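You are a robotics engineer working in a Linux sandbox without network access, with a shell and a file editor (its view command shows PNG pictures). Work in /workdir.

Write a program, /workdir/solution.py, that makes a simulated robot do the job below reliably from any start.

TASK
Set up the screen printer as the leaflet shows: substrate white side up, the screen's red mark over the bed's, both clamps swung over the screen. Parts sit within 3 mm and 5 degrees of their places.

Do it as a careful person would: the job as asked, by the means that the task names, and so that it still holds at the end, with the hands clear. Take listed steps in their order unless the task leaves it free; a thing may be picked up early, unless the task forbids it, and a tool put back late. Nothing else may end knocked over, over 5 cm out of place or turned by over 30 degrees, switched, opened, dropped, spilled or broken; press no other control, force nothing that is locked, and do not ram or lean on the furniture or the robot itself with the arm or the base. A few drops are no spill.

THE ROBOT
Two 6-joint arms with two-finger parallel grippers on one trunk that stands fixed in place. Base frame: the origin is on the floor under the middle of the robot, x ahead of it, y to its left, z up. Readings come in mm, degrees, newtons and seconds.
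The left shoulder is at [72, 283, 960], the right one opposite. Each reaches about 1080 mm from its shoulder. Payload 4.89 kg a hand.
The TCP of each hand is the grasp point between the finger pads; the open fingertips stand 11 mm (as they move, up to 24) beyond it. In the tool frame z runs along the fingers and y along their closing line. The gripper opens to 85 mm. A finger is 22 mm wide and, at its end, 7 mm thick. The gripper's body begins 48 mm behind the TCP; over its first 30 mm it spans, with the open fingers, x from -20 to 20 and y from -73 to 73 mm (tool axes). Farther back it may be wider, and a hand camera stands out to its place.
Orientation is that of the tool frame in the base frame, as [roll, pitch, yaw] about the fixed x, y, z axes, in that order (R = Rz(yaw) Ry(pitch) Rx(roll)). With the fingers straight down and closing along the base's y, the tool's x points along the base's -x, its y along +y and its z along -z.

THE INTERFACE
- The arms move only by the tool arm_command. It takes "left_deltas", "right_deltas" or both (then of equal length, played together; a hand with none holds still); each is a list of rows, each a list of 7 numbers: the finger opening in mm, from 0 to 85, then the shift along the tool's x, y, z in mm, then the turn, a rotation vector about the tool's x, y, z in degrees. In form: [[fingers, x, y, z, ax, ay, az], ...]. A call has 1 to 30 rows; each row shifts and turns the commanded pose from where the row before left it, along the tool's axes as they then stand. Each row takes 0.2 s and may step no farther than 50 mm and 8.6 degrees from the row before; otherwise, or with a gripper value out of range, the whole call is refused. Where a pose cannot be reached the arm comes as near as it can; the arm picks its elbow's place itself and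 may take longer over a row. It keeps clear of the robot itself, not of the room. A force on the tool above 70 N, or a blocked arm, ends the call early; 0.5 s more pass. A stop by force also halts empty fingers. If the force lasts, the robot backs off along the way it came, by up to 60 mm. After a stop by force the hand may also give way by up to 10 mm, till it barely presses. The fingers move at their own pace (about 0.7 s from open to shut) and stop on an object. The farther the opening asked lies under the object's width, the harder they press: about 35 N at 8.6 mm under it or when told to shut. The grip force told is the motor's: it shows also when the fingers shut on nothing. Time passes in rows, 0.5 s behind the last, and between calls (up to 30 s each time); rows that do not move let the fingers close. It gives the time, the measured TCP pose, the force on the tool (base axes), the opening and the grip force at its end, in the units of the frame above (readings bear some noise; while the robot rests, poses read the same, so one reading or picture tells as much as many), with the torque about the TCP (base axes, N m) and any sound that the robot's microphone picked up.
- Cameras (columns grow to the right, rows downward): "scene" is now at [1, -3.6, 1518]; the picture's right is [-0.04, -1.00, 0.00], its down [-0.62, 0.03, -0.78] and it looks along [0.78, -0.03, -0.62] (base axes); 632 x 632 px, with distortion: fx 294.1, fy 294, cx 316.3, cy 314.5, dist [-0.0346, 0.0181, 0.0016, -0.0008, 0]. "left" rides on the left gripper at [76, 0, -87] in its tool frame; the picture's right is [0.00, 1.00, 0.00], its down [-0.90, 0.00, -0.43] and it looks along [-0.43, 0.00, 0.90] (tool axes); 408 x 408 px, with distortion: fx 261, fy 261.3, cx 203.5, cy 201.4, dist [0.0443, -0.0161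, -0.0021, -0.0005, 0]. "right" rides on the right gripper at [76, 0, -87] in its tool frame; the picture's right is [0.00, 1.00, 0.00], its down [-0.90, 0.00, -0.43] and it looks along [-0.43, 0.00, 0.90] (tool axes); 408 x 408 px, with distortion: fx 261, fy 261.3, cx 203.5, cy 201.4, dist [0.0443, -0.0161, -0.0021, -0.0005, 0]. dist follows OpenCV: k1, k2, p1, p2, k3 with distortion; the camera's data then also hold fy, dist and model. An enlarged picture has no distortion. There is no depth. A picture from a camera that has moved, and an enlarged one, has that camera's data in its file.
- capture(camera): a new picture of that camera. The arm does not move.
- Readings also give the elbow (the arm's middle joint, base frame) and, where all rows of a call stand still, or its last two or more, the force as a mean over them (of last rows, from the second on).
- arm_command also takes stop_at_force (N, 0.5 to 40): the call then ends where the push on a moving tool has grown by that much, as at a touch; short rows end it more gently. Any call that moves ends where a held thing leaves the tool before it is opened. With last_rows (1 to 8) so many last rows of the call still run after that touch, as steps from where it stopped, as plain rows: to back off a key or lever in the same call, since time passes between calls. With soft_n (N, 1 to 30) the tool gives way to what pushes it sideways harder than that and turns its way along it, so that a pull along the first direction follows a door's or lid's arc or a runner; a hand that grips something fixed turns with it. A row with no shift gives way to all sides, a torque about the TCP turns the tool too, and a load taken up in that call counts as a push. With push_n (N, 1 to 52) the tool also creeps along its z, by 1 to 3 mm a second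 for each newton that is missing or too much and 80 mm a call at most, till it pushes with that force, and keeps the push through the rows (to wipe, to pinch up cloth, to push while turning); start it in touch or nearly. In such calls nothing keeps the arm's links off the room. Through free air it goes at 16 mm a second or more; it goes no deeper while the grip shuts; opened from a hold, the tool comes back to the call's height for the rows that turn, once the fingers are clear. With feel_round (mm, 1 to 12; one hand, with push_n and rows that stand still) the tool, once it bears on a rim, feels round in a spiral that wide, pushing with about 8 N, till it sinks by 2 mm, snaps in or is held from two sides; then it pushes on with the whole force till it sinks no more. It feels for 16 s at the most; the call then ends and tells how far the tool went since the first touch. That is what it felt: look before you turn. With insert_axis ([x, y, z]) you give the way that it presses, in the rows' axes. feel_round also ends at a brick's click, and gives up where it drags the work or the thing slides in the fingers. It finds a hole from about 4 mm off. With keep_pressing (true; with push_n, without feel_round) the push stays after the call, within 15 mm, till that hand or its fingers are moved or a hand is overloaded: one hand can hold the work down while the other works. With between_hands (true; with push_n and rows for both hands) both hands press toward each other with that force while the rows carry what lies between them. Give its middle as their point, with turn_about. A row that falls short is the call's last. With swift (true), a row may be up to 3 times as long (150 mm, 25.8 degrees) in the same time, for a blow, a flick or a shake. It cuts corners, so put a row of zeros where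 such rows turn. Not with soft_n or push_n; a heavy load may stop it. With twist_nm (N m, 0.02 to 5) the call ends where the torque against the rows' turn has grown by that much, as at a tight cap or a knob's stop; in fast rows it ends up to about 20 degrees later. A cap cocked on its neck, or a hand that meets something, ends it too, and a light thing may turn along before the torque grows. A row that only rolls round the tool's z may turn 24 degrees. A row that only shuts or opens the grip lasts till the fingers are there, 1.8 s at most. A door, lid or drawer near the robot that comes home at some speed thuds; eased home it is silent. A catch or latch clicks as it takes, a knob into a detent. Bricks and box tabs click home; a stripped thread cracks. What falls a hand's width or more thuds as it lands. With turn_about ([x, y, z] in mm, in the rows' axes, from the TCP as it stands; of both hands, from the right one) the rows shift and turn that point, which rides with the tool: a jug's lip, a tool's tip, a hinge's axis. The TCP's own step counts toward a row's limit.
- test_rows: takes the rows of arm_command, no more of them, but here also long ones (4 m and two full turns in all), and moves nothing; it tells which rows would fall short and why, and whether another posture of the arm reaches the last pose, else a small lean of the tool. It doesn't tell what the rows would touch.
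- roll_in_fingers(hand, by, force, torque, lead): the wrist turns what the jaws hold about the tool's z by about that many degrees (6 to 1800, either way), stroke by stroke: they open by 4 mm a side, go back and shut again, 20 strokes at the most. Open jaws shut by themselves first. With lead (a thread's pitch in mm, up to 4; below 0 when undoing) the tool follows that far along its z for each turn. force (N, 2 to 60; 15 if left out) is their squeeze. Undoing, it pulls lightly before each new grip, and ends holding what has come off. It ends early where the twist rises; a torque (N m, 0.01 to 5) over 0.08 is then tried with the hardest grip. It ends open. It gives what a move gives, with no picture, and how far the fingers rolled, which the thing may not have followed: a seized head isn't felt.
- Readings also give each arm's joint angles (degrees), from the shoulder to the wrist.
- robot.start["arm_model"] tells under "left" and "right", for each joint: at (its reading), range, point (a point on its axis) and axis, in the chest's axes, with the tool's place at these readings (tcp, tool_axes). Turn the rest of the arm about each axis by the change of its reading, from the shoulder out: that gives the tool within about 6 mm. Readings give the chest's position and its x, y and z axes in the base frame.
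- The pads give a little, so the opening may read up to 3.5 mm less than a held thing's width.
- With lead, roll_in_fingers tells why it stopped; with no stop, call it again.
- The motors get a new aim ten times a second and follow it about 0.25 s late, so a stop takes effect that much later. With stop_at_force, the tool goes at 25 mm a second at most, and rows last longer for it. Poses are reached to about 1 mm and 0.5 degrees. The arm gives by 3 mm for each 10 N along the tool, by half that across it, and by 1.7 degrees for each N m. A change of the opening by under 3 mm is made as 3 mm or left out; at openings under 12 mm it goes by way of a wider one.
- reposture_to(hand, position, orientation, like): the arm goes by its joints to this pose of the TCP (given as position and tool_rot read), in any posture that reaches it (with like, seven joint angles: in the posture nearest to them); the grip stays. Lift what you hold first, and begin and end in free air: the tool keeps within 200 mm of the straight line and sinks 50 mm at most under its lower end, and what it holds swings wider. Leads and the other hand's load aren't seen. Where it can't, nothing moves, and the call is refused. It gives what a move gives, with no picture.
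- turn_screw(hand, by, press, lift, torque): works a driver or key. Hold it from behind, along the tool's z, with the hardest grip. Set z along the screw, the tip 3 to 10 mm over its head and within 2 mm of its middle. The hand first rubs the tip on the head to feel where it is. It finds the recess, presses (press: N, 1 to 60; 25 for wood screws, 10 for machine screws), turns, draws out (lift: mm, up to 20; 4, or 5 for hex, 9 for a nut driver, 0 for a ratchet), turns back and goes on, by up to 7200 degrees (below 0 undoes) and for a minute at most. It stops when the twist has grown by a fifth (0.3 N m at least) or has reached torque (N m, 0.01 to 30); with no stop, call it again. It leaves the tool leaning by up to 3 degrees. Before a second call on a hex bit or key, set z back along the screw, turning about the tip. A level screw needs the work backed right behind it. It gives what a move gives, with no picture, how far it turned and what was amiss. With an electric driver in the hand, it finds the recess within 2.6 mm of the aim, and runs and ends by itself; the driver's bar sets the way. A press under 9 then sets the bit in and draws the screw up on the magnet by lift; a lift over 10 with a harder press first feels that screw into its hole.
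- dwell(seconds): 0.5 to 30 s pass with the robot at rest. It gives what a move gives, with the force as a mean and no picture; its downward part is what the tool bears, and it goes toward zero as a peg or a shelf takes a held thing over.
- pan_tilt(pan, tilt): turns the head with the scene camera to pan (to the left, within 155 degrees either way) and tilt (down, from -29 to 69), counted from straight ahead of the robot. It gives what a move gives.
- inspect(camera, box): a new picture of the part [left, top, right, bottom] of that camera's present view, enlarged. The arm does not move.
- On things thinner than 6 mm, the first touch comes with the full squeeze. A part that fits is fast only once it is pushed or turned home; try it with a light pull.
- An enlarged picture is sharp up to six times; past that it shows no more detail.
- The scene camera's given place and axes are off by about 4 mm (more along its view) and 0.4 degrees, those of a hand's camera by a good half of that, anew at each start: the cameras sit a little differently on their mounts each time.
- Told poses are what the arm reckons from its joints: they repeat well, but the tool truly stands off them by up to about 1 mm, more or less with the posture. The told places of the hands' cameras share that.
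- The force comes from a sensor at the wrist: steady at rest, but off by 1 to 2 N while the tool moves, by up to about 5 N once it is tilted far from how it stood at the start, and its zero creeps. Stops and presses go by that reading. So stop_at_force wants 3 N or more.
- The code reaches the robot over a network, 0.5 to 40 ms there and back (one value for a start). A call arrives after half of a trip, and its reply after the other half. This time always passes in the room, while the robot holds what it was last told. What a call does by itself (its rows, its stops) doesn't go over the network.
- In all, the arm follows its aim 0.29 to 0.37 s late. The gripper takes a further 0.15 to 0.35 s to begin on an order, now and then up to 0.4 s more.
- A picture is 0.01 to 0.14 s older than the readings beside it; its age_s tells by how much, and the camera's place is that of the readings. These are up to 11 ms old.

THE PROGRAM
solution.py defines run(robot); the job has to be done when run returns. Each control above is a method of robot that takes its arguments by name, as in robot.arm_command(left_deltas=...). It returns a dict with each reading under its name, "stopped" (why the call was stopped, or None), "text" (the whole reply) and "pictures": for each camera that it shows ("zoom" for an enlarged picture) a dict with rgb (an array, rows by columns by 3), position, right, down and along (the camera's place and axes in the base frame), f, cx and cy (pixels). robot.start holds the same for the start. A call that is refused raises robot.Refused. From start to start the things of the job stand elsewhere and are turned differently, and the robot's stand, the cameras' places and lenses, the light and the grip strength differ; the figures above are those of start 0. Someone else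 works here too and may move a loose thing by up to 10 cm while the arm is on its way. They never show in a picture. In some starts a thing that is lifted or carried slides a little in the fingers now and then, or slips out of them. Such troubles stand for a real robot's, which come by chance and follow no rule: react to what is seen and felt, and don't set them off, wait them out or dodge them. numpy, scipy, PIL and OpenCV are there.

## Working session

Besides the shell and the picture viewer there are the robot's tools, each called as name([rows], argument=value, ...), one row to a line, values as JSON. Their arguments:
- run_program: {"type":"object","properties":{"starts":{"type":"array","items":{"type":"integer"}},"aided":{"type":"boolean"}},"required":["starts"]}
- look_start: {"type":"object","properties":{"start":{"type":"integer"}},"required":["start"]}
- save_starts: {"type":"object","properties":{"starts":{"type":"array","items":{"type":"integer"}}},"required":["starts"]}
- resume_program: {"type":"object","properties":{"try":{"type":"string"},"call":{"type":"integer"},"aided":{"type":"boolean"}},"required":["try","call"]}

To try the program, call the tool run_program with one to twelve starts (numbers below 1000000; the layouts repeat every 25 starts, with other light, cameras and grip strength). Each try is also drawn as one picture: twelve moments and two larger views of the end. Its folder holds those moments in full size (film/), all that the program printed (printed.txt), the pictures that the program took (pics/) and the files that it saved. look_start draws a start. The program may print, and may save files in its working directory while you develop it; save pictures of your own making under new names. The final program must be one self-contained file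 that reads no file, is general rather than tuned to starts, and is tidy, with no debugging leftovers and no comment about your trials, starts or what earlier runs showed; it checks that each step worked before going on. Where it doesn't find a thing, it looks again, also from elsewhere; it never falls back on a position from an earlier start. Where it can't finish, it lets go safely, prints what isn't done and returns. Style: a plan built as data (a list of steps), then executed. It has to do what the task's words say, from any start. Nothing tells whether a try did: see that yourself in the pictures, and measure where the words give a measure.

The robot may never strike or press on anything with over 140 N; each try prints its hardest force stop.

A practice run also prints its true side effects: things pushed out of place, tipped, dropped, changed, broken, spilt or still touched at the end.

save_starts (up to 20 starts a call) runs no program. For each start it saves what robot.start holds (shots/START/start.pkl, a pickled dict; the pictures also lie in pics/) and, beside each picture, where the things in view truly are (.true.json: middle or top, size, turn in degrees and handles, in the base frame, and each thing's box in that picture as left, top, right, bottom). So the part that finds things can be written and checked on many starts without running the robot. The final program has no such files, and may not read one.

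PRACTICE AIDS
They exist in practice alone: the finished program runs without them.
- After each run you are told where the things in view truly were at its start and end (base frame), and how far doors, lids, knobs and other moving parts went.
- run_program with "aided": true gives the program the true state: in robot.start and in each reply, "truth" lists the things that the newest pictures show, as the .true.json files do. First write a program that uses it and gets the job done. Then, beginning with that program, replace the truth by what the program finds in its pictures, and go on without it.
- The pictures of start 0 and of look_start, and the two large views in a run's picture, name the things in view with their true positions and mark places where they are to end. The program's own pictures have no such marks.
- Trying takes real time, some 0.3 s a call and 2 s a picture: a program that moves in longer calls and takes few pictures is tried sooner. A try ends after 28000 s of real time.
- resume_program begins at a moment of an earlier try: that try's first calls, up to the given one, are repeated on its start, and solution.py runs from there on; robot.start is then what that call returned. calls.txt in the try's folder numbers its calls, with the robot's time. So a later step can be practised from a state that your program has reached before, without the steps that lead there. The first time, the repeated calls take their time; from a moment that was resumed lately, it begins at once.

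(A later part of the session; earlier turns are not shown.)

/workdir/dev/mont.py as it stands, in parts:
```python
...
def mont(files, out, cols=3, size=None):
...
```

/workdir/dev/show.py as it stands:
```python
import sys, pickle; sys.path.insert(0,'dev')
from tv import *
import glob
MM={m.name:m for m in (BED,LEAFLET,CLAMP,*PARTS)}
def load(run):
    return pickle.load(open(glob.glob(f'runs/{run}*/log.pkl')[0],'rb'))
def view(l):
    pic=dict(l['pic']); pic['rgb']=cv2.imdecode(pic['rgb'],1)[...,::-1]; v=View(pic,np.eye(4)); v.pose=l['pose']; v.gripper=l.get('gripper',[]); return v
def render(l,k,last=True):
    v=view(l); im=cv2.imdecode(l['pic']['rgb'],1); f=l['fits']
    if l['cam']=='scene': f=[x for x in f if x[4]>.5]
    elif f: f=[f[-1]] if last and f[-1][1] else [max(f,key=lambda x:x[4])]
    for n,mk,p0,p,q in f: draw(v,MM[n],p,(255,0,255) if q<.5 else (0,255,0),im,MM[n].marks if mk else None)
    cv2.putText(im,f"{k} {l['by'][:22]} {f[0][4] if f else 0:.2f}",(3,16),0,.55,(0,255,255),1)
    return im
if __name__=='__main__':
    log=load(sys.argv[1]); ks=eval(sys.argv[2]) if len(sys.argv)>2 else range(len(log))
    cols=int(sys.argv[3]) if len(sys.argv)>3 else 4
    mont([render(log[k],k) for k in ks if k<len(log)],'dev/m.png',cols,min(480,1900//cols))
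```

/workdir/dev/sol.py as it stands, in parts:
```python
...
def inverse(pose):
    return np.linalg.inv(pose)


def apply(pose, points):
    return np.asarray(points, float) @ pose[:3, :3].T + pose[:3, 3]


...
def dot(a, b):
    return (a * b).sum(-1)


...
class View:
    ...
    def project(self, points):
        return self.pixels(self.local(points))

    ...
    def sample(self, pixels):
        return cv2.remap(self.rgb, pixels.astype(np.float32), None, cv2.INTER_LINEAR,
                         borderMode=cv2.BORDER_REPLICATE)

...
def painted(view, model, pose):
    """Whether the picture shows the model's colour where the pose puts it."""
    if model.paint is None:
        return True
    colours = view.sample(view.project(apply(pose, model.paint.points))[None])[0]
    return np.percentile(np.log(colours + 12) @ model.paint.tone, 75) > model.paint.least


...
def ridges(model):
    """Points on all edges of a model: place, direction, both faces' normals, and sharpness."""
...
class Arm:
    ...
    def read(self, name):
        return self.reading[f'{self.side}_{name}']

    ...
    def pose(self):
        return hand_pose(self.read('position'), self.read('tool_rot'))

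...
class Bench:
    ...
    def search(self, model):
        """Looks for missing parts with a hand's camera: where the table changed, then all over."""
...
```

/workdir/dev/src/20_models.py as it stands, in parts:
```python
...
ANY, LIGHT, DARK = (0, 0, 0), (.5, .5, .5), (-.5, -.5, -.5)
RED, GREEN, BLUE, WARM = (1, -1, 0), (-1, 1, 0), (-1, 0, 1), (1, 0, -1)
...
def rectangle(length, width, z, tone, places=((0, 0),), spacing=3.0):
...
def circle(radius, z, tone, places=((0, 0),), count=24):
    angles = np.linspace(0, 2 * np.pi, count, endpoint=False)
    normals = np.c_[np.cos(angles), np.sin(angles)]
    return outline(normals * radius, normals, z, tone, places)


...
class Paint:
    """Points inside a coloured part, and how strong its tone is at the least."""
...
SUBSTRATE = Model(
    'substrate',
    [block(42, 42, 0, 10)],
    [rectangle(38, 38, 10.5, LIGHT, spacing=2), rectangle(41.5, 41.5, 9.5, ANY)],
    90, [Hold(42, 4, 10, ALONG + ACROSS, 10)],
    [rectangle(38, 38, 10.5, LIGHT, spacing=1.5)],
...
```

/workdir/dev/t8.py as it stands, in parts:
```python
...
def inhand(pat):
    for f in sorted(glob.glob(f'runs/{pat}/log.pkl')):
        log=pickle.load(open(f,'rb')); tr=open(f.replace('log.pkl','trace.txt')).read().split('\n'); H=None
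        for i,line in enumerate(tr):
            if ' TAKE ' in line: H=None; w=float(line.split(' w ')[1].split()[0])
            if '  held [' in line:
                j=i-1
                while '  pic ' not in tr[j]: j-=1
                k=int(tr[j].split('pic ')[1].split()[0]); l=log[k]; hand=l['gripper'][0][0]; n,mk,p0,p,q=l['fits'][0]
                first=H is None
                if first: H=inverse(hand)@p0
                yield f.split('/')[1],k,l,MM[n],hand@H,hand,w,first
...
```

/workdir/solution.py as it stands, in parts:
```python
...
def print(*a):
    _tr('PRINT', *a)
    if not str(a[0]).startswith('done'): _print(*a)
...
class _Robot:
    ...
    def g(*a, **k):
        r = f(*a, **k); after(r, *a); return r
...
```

```bash
cd /workdir && cat > dev/tum.py <<'E'
from show import *
def drawr(v,m,p,im=None,col=(0,255,0)):
    if im is None: im=v.rgb[...,::-1].clip(0,255).astype('u1').copy()
    pts,ways,a,b,sh=ridges(m); eye=apply(inverse(p),v.pose[:3,3]); A,B=dot(eye-pts,a)>0,dot(eye-pts,b)>0
    for u in v.project(apply(p,pts[np.where(sh,A|B,A^B)])): cv2.circle(im,tuple(np.round(u.clip(-2000,2000)*8).astype(int)),6,col,-1,cv2.LINE_AA,3)
    return im
def cases(pat):
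    for f in sorted(glob.glob(f'runs/{pat}/log.pkl')):
        log=pickle.load(open(f,'rb')); last=None
        for l in log:
            if 'tum' in l:
                n,ks,foot,eye,r,others=l['tum'][:6]
                if last is not None and last[0]==n and np.linalg.norm(last[1]-foot)<3: continue
                last=(n,foot); yield f.split('/')[1],log,MM[n],ks,foot,eye,r,others
if __name__=='__main__':
    ims=[]
    for run,log,m,ks,foot,eye,r,others in cases(sys.argv[1]):
        for k in ks[:2]:
            im=drawr(view(log[k]),m,r[0]); cv2.putText(im,f'{run[-7:]} {k} {m.name[-6:]} {r[1]:.2f} z{apply(r[0],m.middle)[2]:.0f}',(3,16),0,.55,(0,255,255),1); ims.append(im)
    a=int(sys.argv[2]) if len(sys.argv)>2 else 0
    print(len(ims)); mont(ims[a:a+30],'dev/m.png',6,320)
E
python dev/tum.py '016*'
```

```text
90
```

View /workdir/dev/m.png

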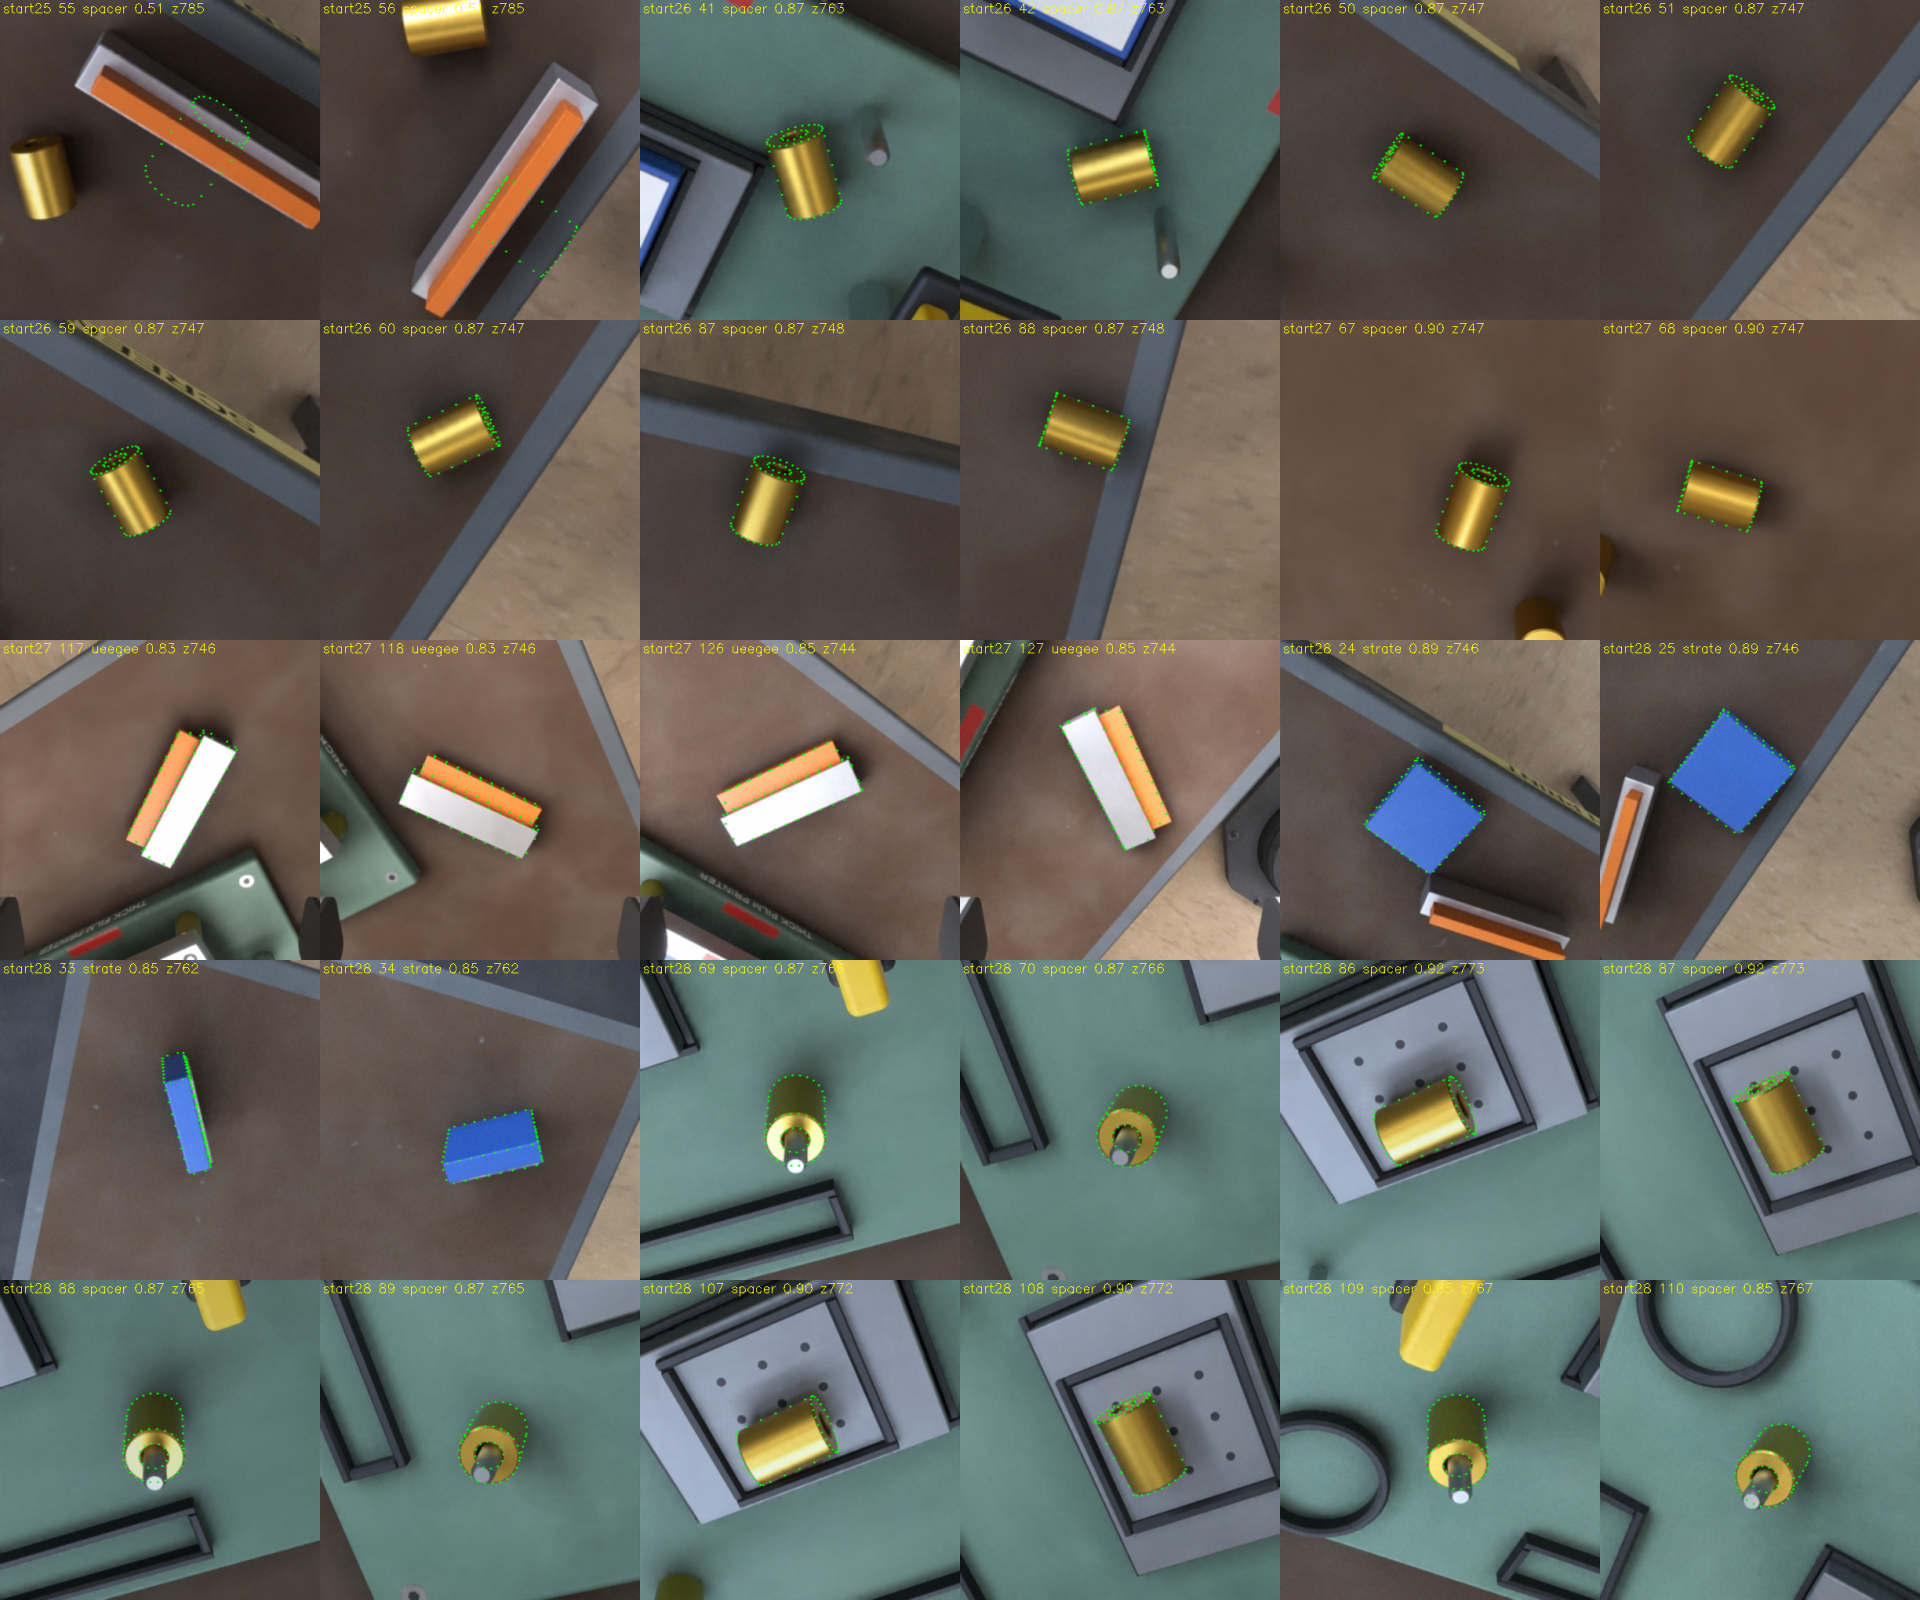

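```bash
cd /workdir && cat > dev/tr.sh <<'E'
#!/bin/bash
grep -E "TAKE|PRINT|CHANGES|TUMBLED|DROPPED|climb|held \[" runs/$1/trace.txt | grep -v "NOT done" | sed -E 's/ +/ /g; s/; the commanded pose.*//; s/(climb q [0-9.]+).*/\1/; s/([0-9]{2,})\.[0-9]{0,2}/\1/g; s/ PRINT//; s/ -?0\. / 0 /g' | cut -c1-150
E
dev/tr.sh 016_start26; python dev/tum.py '016_start3*'
```

```text
[79s 16c] done: printer found
[85s 42c] TAKE vacuum nest right w 54 68 cost 1.3 from [ 779 -366 764 0 0. 48] to [ 835 -100 780 0.13 -0.05 90]
[129s 43c] nest in the bed's frame: stopped in row 4 (right hand): the held thing left the tool
[136s 52c] TAKE vacuum nest right w 54 68 cost 1.3 from [ 789 -331 764 0 0. 52 ] to [ 835 -100 780 0.13 -0.05 90]
[169s 54c] held [ 0.23 0.15 0.11 -0.36 0.32 -0.36]
[180s 55c] done: nest in the bed's frame
[185s 56c] TAKE substrate right w 42 56 cost 4.7 from [ 968 -360 768 0 -15 32] to [ 833 -100 794 0.05 -14 0.08]
[208s 57c] DROPPED at [ 900 -230 862 -0.1 -15 15]
[208s 57c] substrate in the nest: (test drop)
[214s 62c] TAKE substrate right w 42 56 cost 2.8 from [ 937 -288 767 0 -8. 21] to [ 833 -100 793 0.05 -7.87 0.08]
[243s 63c] held [ 0.06 0 0.27 0.25 0.2 0.45]
[254s 63c] done: substrate in the nest
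[258s 75c] TAKE spacer right w 16 30 cost 10 from [674 -82 774 0 -15 15 ] to [885 -38 790 0.05 -14 0.08]
[291s 76c] DROPPED at [861 -43 840 0.1 -14 1.83]
[291s 76c] spacer on pin 1: (test drop)
[308s 77c] CHANGES spacer [[821 -51 739]]
[316s 81c] climb q 0.87
[316s 81c] TUMBLED spacer q 0.87 [802 -48 762] up [ 1. 0 -0.03] pics [41, 42]
[316s 82c] TAKE spacer right w 22 36 cost 80 TUMBLED from [807 -55 784 1.86 28 -49] to [664 -10 768 0 28 0 ]
[329s 83c] climb q 0.94
[333s 83c] climb q 0.96
[370s 85c] CHANGES spacer [[661 -8.66 739]]
[377s 88c] climb q 0.87
[377s 88c] TUMBLED spacer q 0.87 [656 -9.43 747] up [ 1. 0 -0.02] pics [50, 51]
[377s 88c] TAKE spacer right w 16 30 cost 1.0 TUMBLED from [656 -22 768 0 -29 90] to [ 726 -268 763 0 62 -60 ]
[383s 88c] climb q 0.91
[388s 89c] climb q 0.93
[396s 89c] spacer on pin 1: stopped in row 6 (right hand): the held thing left the tool
[415s 90c] CHANGES spacer [[651 -63 739]]
[422s 94c] climb q 0.87
[422s 94c] TUMBLED spacer q 0.87 [646 -65 746] up [ 1. 0 -0.] pics [59, 60]
[422s 94c] TAKE spacer left w 16 30 cost 0.6 TUMBLED from [ 636 -80 762 0 62 -122] to [ 671 -152 769 0 -28 -30 ]
[437s 94c] climb q 0.94
[441s 94c] climb q 0.93
[472s 107c] TAKE spacer right w 16 30 cost 10 from [629 116 774 0 -15 30 ] to [885 -38 790 0.05 -14 0.08]
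[508s 107c] held [ 0.11 0.13 -0.52 -0.04 -0.53 0 ]
[523s 107c] done: spacer on pin 1
[528s 114c] TAKE spacer right w 16 30 cost 8.0 from [ 682 -160 773 0 -8. 15 ] to [ 887 -163 789 0.08 -7.89 15]
[556s 115c] held [-0.39 0.17 -0.13 0.17 -0.28 -0.12]
[571s 115c] done: spacer on pin 2
[575s 119c] TAKE spacer right w 16 30 cost 6.0 from [ 634 -205 772 0 0. 15 ] to [781 -38 788 0.08 0.11 15]
[599s 119c] DROPPED at [ 666 -169 840 0.2 -0.1 15]
[599s 119c] spacer on pin 3: (test drop)
[615s 121c] CHANGES spacer [[ 640 -282 739]
[623s 124c] climb q 0.87
[623s 124c] TUMBLED spacer q 0.87 [ 636 -283 748] up [ 1. 0 -0.] pics [87, 88]
[623s 124c] TAKE spacer right w 16 30 cost 0.4 TUMBLED from [ 622 -282 769 0 -36 -6.47] to [ 695 -208 765 0 54 -60 ]
[631s 124c] climb q 0.90
[635s 124c] climb q 0.95
[665s 130c] TAKE spacer right w 16 30 cost 6.0 from [ 686 -190 772 0 0. 15 ] to [781 -38 788 0.08 0.11 15]
[687s 131c] spacer on pin 3: stopped in row 7 (right hand): the held thing left the tool
[694s 136c] TAKE spacer right w 16 30 cost 6.1 from [ 697 -174 772 0 0. 30 ] to [781 -38 788 0.08 0.11 15]
[717s 137c] spacer on pin 3: stopped in row 7 (right hand): the held thing left the tool
[725s 161c] TAKE spacer right w 16 30 cost 7.6 from [724 -39 772 0 0. -45 ] to [781 -38 788 0.08 0.11 15]
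[769s 162c] held [ 0.08 0.11 0.26 0.13 -1.39 0.1 ]
[785s 162c] done: spacer on pin 3
[789s 200c] TAKE spacer right w 16 23 cost 29 from [ 747 -106 772 0 0. 0 ] to [ 783 -164 788 -0.02 0.14 -29]
[823s 201c] spacer on pin 4: the fingers have no room at the spacer
[830s 238c] spacer on pin 4: the spacer cannot be gripped where it lies
[830s 279c] spacer on pin 4: the spacer cannot be gripped where it lies
[830s 319c] spacer on pin 4: the spacer cannot be gripped where it lies
[830s 359c] spacer on pin 4: the spacer cannot be gripped where it lies
[830s 402c] spacer on pin 4: the spacer cannot be gripped where it lies
[830s 443c] spacer on pin 4: the spacer cannot be gripped where it lies
[830s 482c] spacer on pin 4: the spacer cannot be gripped where it lies
16
```

View /workdir/dev/m.png

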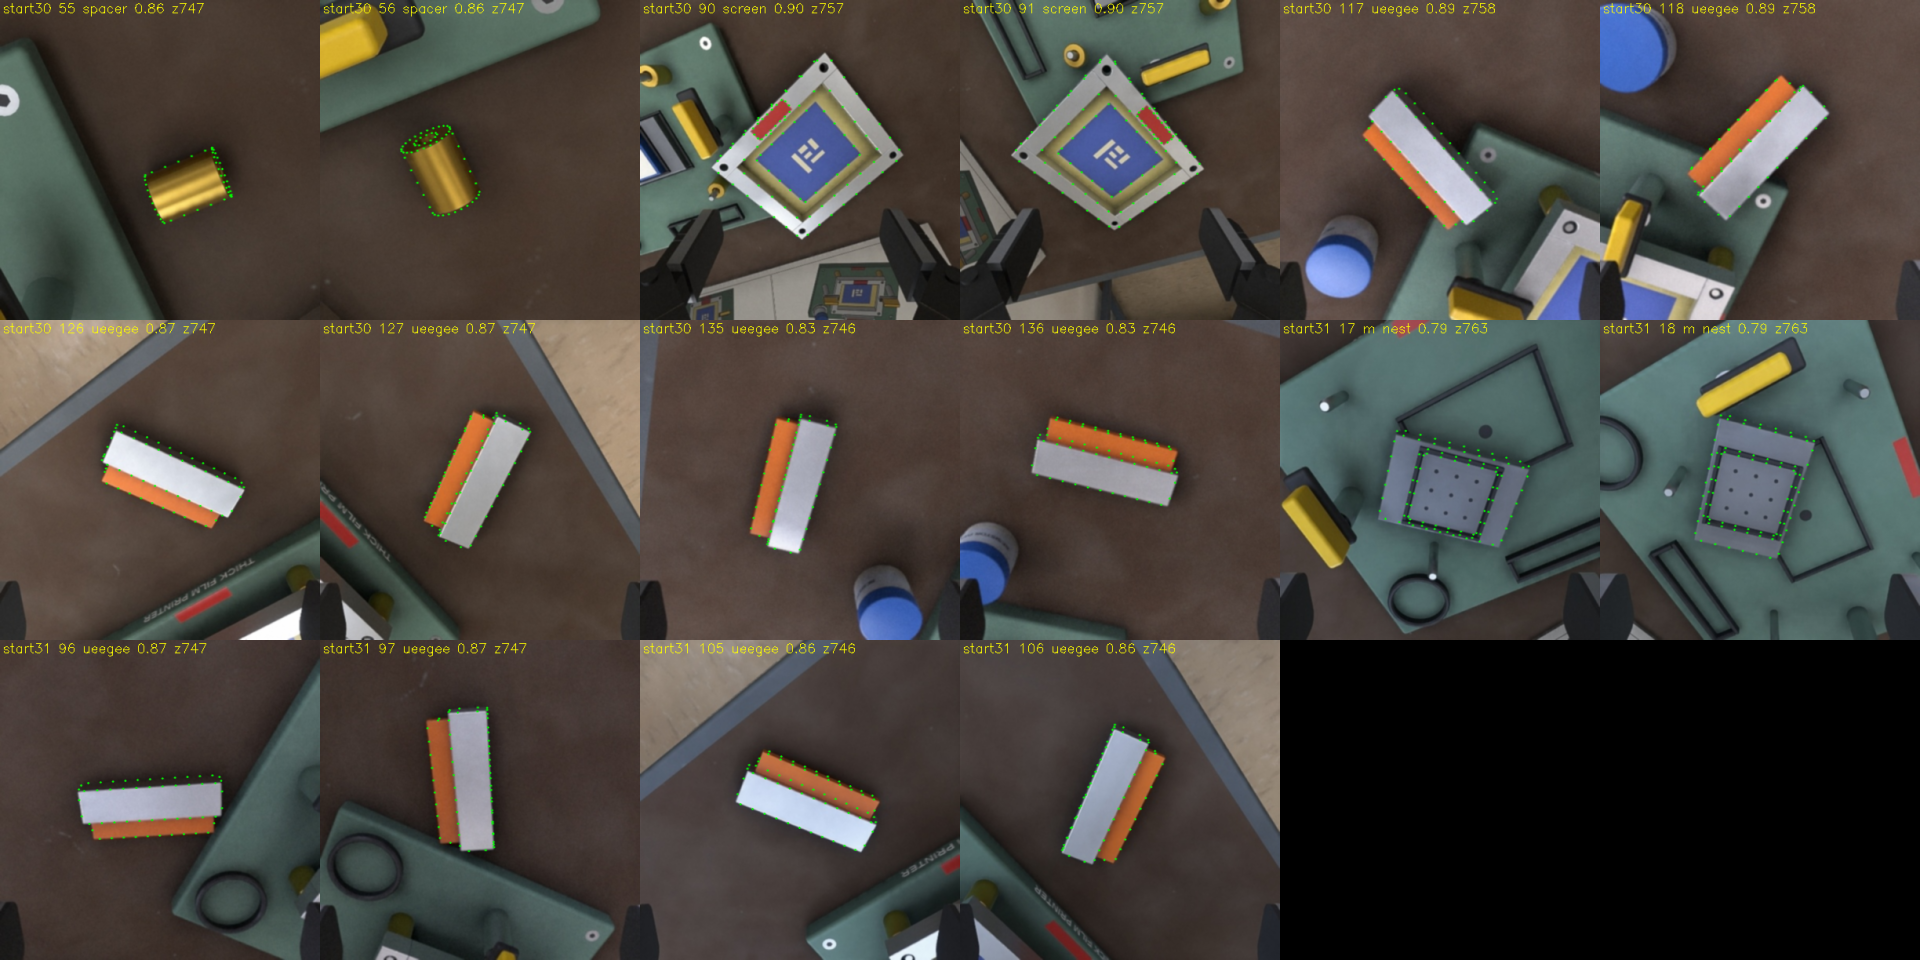

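```bash
cd /workdir && cat > dev/slips.py <<'E'
import sys,re,glob,numpy as np
for f in sorted(glob.glob(f'runs/{sys.argv[1]}/trace.txt')):
    L=open(f).read().split('\n'); n=0; F=[]; s=''; name=None; g=None
    for i,l in enumerate(L):
        if ' TAKE ' in l: name=l.split('TAKE ')[1].split(' w ')[0].split()[-2]; g=None; w=float(l.split(' w ')[1].split()[0])
        m=re.search(r'\[(\d+)s.* cmd \d+ \w (\d+) .*\[(\S+), (\S+), (\S+)\] \[.*F .* op (\S+) (\S+)',l)
        if m and name and name!='clamp':
            p=np.array(m.groups()[2:5],float)
            if g is None and float(m[7])>10 and abs(float(m[6])-w)<3: g=(int(m[1]),p,float(m[7])); n+=1; F.append(float(m[7]))
            if 'left the tool' in l: s+=f" | {name} F{g[2]:.0f} row {re.search(r'row (.d*)',l)[1] if 0 else l.split('in row ')[1].split()[0]}/{m[2]} dxy{np.linalg.norm((p-g[1])[:2]):.0f} dz{(p-g[1])[2]:.0f}"
        if 'held [' in l:
            d=np.array(l.split('[')[2].split(']')[0].split(),float)
            if abs(d[[0,2]]).max()>1.8 and name!='squeegee': s+=f' | slide {name} {d[[0,2,4]]}'
    print(f.split('/')[1],n,'F %.0f..%.0f'%(min(F or [0]),max(F or [0])),s)
E
python dev/slips.py '01[3-9]*'
```

```text
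013_start0 8 F 25..34 
013_start1 10 F 18..27  | nest F22 row 7/12 dxy156 dz113
013_start10 5 F 28..40 
013_start11 8 F 28..42 
013_start2 9 F 23..30 
013_start6 9 F 21..27 
013_start7 2 F 29..34 
013_start8 6 F 20..25  | spacer F23 row 6/9 dxy0 dz69
013_start9 9 F 27..35 
014_start10 11 F 28..41 
014_start11 16 F 29..42 
014_start3 9 F 22..33 
014_start4 0 F 0..0 
014_start7 15 F 24..35  | slide spacer [ 0.65 -2.46 -7.72] | slide spacer [ 1.15 -2.51 -7.42] | squeegee F34 row 9/19 dxy45 dz54
015_start0 9 F 25..34 
015_start1 10 F 19..27  | nest F23 row 6/12 dxy146 dz94
015_start11 9 F 29..41 
015_start2 9 F 22..31 
015_start4 9 F 23..34 
015_start7 10 F 26..34  | screen F28 row 9/10 dxy0 dz92 | slide screen [-0.61 -3.59 -0.33]
016_start25 7 F 16..24 
016_start26 15 F 30..38  | nest F36 row 4/12 dxy94 dz93 | spacer F37 row 6/6 dxy0 dz55 | spacer F37 row 7/7 dxy0 dz66 | spacer F36 row 7/8 dxy139 dz67
016_start27 20 F 25..35 
016_start28 8 F 22..32  | substrate F26 row 6/6 dxy0 dz54 | spacer F26 row 4/9 dxy73 dz76
016_start30 19 F 20..30 
016_start31 17 F 17..22  | nest F20 row 14/16 dxy192 dz94
```

```bash
cd /workdir && dev/tr.sh 016_start28 | head -42; echo; dev/tr.sh 016_start27 | grep -A12 "substrate in the nest: (test"; dev/tr.sh 016_start27 | grep -A14 "squeegee in its slot: (test"; dev/tr.sh 016_start30 | grep -A12 "pin 3: (test"
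```

```text
[80s 17c] done: printer found
[87s 43c] TAKE vacuum nest left w 54 68 cost 10 from [ 775 -209 766 0 28 115 ] to [885 52 781 0.09 28 89]
[141s 45c] held [ 0.36 0.38 -0.14 -0.73 0.31 0.18]
[151s 46c] done: nest in the bed's frame
[157s 46c] TAKE substrate left w 42 56 cost 4.1 from [ 751 -117 767 0 -15 -46] to [883 50 793 -0.01 -14 -0.01]
[180s 47c] DROPPED at [840 -5.2 862 -0.1 -15 -15]
[180s 47c] substrate in the nest: (test drop)
[200s 52c] CHANGES substrate [[706 -37 739]]
[212s 54c] climb q 0.89
[212s 54c] TUMBLED substrate q 0.89 [704 -36 745] up [-0.05 0 -1. ] pics [24, 25]
[212s 54c] TAKE substrate right w 42 56 cost 4.7 TUMBLED from [703 -41 768 0.11 -30 82] to [ 746 -239 764 0 62 -60 ]
[217s 55c] climb q 0.87
[222s 55c] climb q 0.81
[267s 61c] CHANGES substrate [[ 764 -234 739]]
[279s 63c] climb q 0.85
[279s 63c] TUMBLED substrate q 0.85 [ 736 -219 761] up [ 1. -0.03 0 ] pics [33, 34]
[279s 63c] TAKE substrate right w 42 56 cost 1.0 TUMBLED from [ 725 -200 776 1.46 54 120] to [ 930 -219 766 0 -36 0 ]
[284s 64c] climb q 0.87
[288s 64c] climb q 0.90
[297s 64c] substrate in the nest: stopped in row 6 (right hand): the held thing left the tool
[321s 71c] done: substrate in the nest
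[326s 82c] TAKE spacer left w 16 30 cost 11 from [738 125 774 0 -22 -15 ] to [934 113 789 -0.03 -21 -15]
[355s 83c] spacer on pin 1: stopped in row 4 (left hand): the held thing left the tool
[372s 84c] CHANGES spacer []
[397s 93c] TAKE spacer left w 16 30 cost 11 from [771 260 774 0 -22 0 ] to [934 113 789 -0.03 -21 -15]
[431s 94c] held [-0.08 0.25 0.16 -0.31 -0.18 -0.07]
[446s 94c] done: spacer on pin 1
[461s 96c] CHANGES spacer [[969 115 739]]
[475s 99c] climb q 0.87
[475s 99c] TUMBLED spacer q 0.87 [940 112 765] up [0.01 0 1. ] pics [69, 70]
[503s 108c] TAKE spacer right w 16 30 cost 14 from [763 192 774 0 -28 30 ] to [933 -15 790 0.03 -27 30]
[530s 108c] DROPPED at [903 24 840 0 -27 30]
[530s 108c] spacer on pin 2: (test drop)
[548s 110c] CHANGES spacer [[925 51 739]
[564s 113c] climb q 0.92
[564s 113c] TUMBLED spacer q 0.92 [893 49 772] up [ 1. 0 -0.01] pics [86, 87]
[575s 116c] climb q 0.87
[575s 116c] TUMBLED spacer q 0.87 [940 111 765] up [0.04 0 1. ] pics [88, 89]
[603s 122c] TAKE spacer right w 16 30 cost 16 from [691 326 774 0 -28 45 ] to [933 -15 790 0.03 -27 30]
[630s 123c] held [ 0.8 0.24 0.54 0.46 0.42 -0.09]
[646s 124c] done: spacer on pin 2
[660s 125c] CHANGES spacer [[925 51 739]

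[204s 58c] substrate in the nest: (test drop)
[211s 63c] TAKE substrate left w 42 56 cost 0.3 from [644 -56 766 0 0. -38] to [785 0.04 791 0.07 0.06 -0.12]
[238s 64c] held [ 0.73 -0.2 0.24 0.38 0.36 -0.1 ]
[253s 64c] substrate in the nest: the substrate has shifted too far in the fingers
[260s 70c] TAKE substrate right w 42 56 cost 0.5 from [644 -56 766 0 0. 50 ] to [785 -0.26 792 0.01 0.05 0 ]
[287s 71c] held [ 0.06 0.22 0.22 -0.2 -0.21 -0.06]
[301s 71c] substrate in the nest: the substrate has shifted too far in the fingers
[308s 76c] TAKE substrate right w 42 56 cost 0.8 from [644 -56 766 0 0. -39] to [785 -0.26 792 0.01 0.05 0 ]
[335s 77c] held [-0.15 0.31 -0.11 -0.44 0.2 0.25]
[347s 78c] done: substrate in the nest
[352s 90c] TAKE spacer left w 16 30 cost 7.8 from [655 136 772 0 0. -15 ] to [839 61 788 0.05 0.08 -15]
[382s 91c] DROPPED at [655 137 837 -0.2 0.6 -14]
[382s 91c] spacer on pin 1: (test drop)
[818s 152c] squeegee in its slot: (test drop)
[840s 159c] CHANGES squeegee [[666 91 739]]
[848s 161c] climb q 0.83
[848s 161c] TUMBLED squeegee q 0.83 [656 95 745] up [-0.04 1. -0.07] pics [117, 118]
[848s 162c] TAKE squeegee left w 32 46 cost 66 TUMBLED from [653 98 765 4.1 -5.96 -55] to [630 -27 766 0 -8. -30 ]
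[854s 162c] climb q 0.84
[858s 162c] climb q 0.83
[898s 169c] CHANGES squeegee [[647 -22 739]]
[911s 171c] climb q 0.85
[911s 171c] TUMBLED squeegee q 0.85 [635 -27 744] up [-0.02 0.98 -0.21] pics [126, 127]
[948s 178c] squeegee in its slot: no squeegee is to be seen
[970s 185c] CHANGES squeegee [[647 -22 739]]
[982s 187c] climb q 0.83
[982s 187c] TUMBLED squeegee q 0.83 [635 -28 748] up [-0.03 0.98 -0.21] pics [141, 142]
[982s 187c] TAKE squeegee right w 80 85 cost 11 TUMBLED from [632 -32 759 1.58 -40 60 ] to [ 784 -252 758 0 62 -90 ]
[390s 89c] spacer on pin 3: (test drop)
[406s 91c] CHANGES spacer [[774 146 739 ]]
[413s 94c] climb q 0.86
[413s 94c] TUMBLED spacer q 0.86 [768 145 747] up [1. 0 0.01] pics [55, 56]
[413s 96c] spacer on pin 3: the spacer cannot be gripped where it lies
[432s 98c] CHANGES spacer [[774 146 739 ]]
[440s 101c] climb q 0.89
[440s 101c] TUMBLED spacer q 0.89 [768 145 746 ] up [ 1. 0 -0.05] pics [62, 63]
[440s 101c] TAKE spacer left w 16 30 cost 1.1 TUMBLED from [768 161 766 0 -38 -89] to [682 159 765 0 54 30 ]
[450s 101c] climb q 0.90
[454s 102c] climb q 0.92
[485s 108c] TAKE spacer right w 16 30 cost 6.0 from [665 148 771 0 0. 30 ] to [731 61 787 -0.01 0.1 30]
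[511s 109c] held [ 0 0.25 0.55 -0.11 -0.29 0.2 ]
```

```bash
cd /workdir && cat > dev/t9.py <<'E'
from show import *
SUBSTRATE.paint=Paint(rectangle(40.5,40.5,8,ANY).points,BLUE,-9)
R={}
for f in sorted(glob.glob(f'runs/{sys.argv[1]}/log.pkl')):
    log=pickle.load(open(f,'rb')); tr=open(f.replace('log.pkl','trace.txt')).read().split('\n'); state='take'
    for line in tr:
        if 'SURVEY' in line: state='empty'
        if ' TAKE ' in line: state='take'
        if 'SEATED' in line: state='seated'
        if '  pic ' in line: k=int(line.split('pic ')[1].split()[0])
        if '  sight ' in line and log[k]['fits']:
            F=log[k]['fits']; n,_,_,p,q2=F[-1]; m=MM[n]; v=view(log[k])
            q1=max(x[4]*painted(v,m,x[3]) for x in F[:-1]); 
            pv=np.percentile(np.log(v.sample(v.project(apply(p,m.paint.points))[None])[0]+12)@m.paint.tone,75) if m.paint else 0
            R.setdefault((n,state),[]).append((np.sqrt(q1*q2),pv))
        if 'SURVEY' in line and "'strate'" in line:
            for l in log[k-2:k]:
                for n,_,_,p,q in l['fits']:
                    if n=='substrate' and q>.6:
                        v=view(l); R.setdefault((n,'head'),[]).append((q,np.percentile(np.log(v.sample(v.project(apply(p,SUBSTRATE.paint.points))[None])[0]+12)@BLUE,75)))
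np.set_printoptions(precision=2)
for key in sorted(R):
    a=np.array(R[key]); q=np.sort(a[:,0]); print(key,len(a),'q',q[::-1][:6] if key[1]=='empty' else q[:8],'paint',np.sort(a[:,1])[::-1][:3] if key[1]=='empty' else np.sort(a[a[:,0]>.42,1])[:4])
E
python dev/t9.py '01[456]*'
```

```text
('paste pot', 'empty') 4 q [0. 0. 0. 0.] paint [0.13 0.13 0.13]
('paste pot', 'seated') 12 q [0.97 0.97 0.98 0.99 0.99 0.99 1.   1.  ] paint [0.61 0.64 0.65 0.7 ]
('paste pot', 'take') 30 q [0.34 0.95 0.98 0.98 0.98 0.99 0.99 0.99] paint [0.43 0.5  0.52 0.56]
('screen', 'empty') 2 q [0.15 0.14] paint [0. 0.]
('screen', 'seated') 13 q [0.99 0.99 1.   1.   1.   1.   1.   1.  ] paint [0. 0. 0. 0.]
('screen', 'take') 32 q [0.92 0.94 0.95 0.96 0.96 0.97 0.97 0.98] paint [0. 0. 0. 0.]
('spacer', 'empty') 62 q [0. 0. 0. 0. 0. 0.] paint [-0.07 -0.07 -0.08]
('spacer', 'seated') 69 q [0. 0. 0. 0. 0. 0. 0. 0.] paint [0.61 0.62 0.62 0.63]
('spacer', 'take') 147 q [0.   0.81 0.83 0.84 0.85 0.85 0.85 0.87] paint [0.76 0.77 0.79 0.8 ]
('squeegee', 'empty') 32 q [0. 0. 0. 0. 0. 0.] paint [0.13 0.13 0.12]
('squeegee', 'seated') 12 q [0.97 0.98 0.98 0.98 0.98 0.99 0.99 0.99] paint [0.51 0.53 0.54 0.55]
('squeegee', 'take') 48 q [0.88 0.89 0.9  0.91 0.91 0.91 0.92 0.93] paint [0.31 0.51 0.55 0.55]
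('substrate', 'empty') 6 q [0.5  0.49 0.48 0.47 0.44 0.42] paint [0.19 0.19 0.18]
('substrate', 'head') 56 q [0.61 0.61 0.62 0.67 0.76 0.77 0.77 0.78] paint [-0.01 -0.01  0.    0.24]
('substrate', 'seated') 15 q [0.95 0.95 0.95 0.95 0.95 0.95 0.95 0.95] paint [0.76 0.8  0.82 0.84]
('substrate', 'take') 42 q [0.85 0.88 0.95 0.95 0.95 0.95 0.95 0.96] paint [0.74 0.74 0.77 0.78]
('swing clamp', 'take') 84 q [0.79 0.83 0.87 0.87 0.9  0.9  0.92 0.95] paint [0. 0. 0. 0.]
('vacuum nest', 'empty') 2 q [0.27 0.23] paint [0. 0.]
('vacuum nest', 'seated') 16 q [0.86 0.87 0.9  0.91 0.91 0.91 0.91 0.91] paint [0. 0. 0. 0.]
('vacuum nest', 'take') 45 q [0.   0.86 0.87 0.88 0.88 0.89 0.89 0.91] paint [0. 0. 0. 0.]
```

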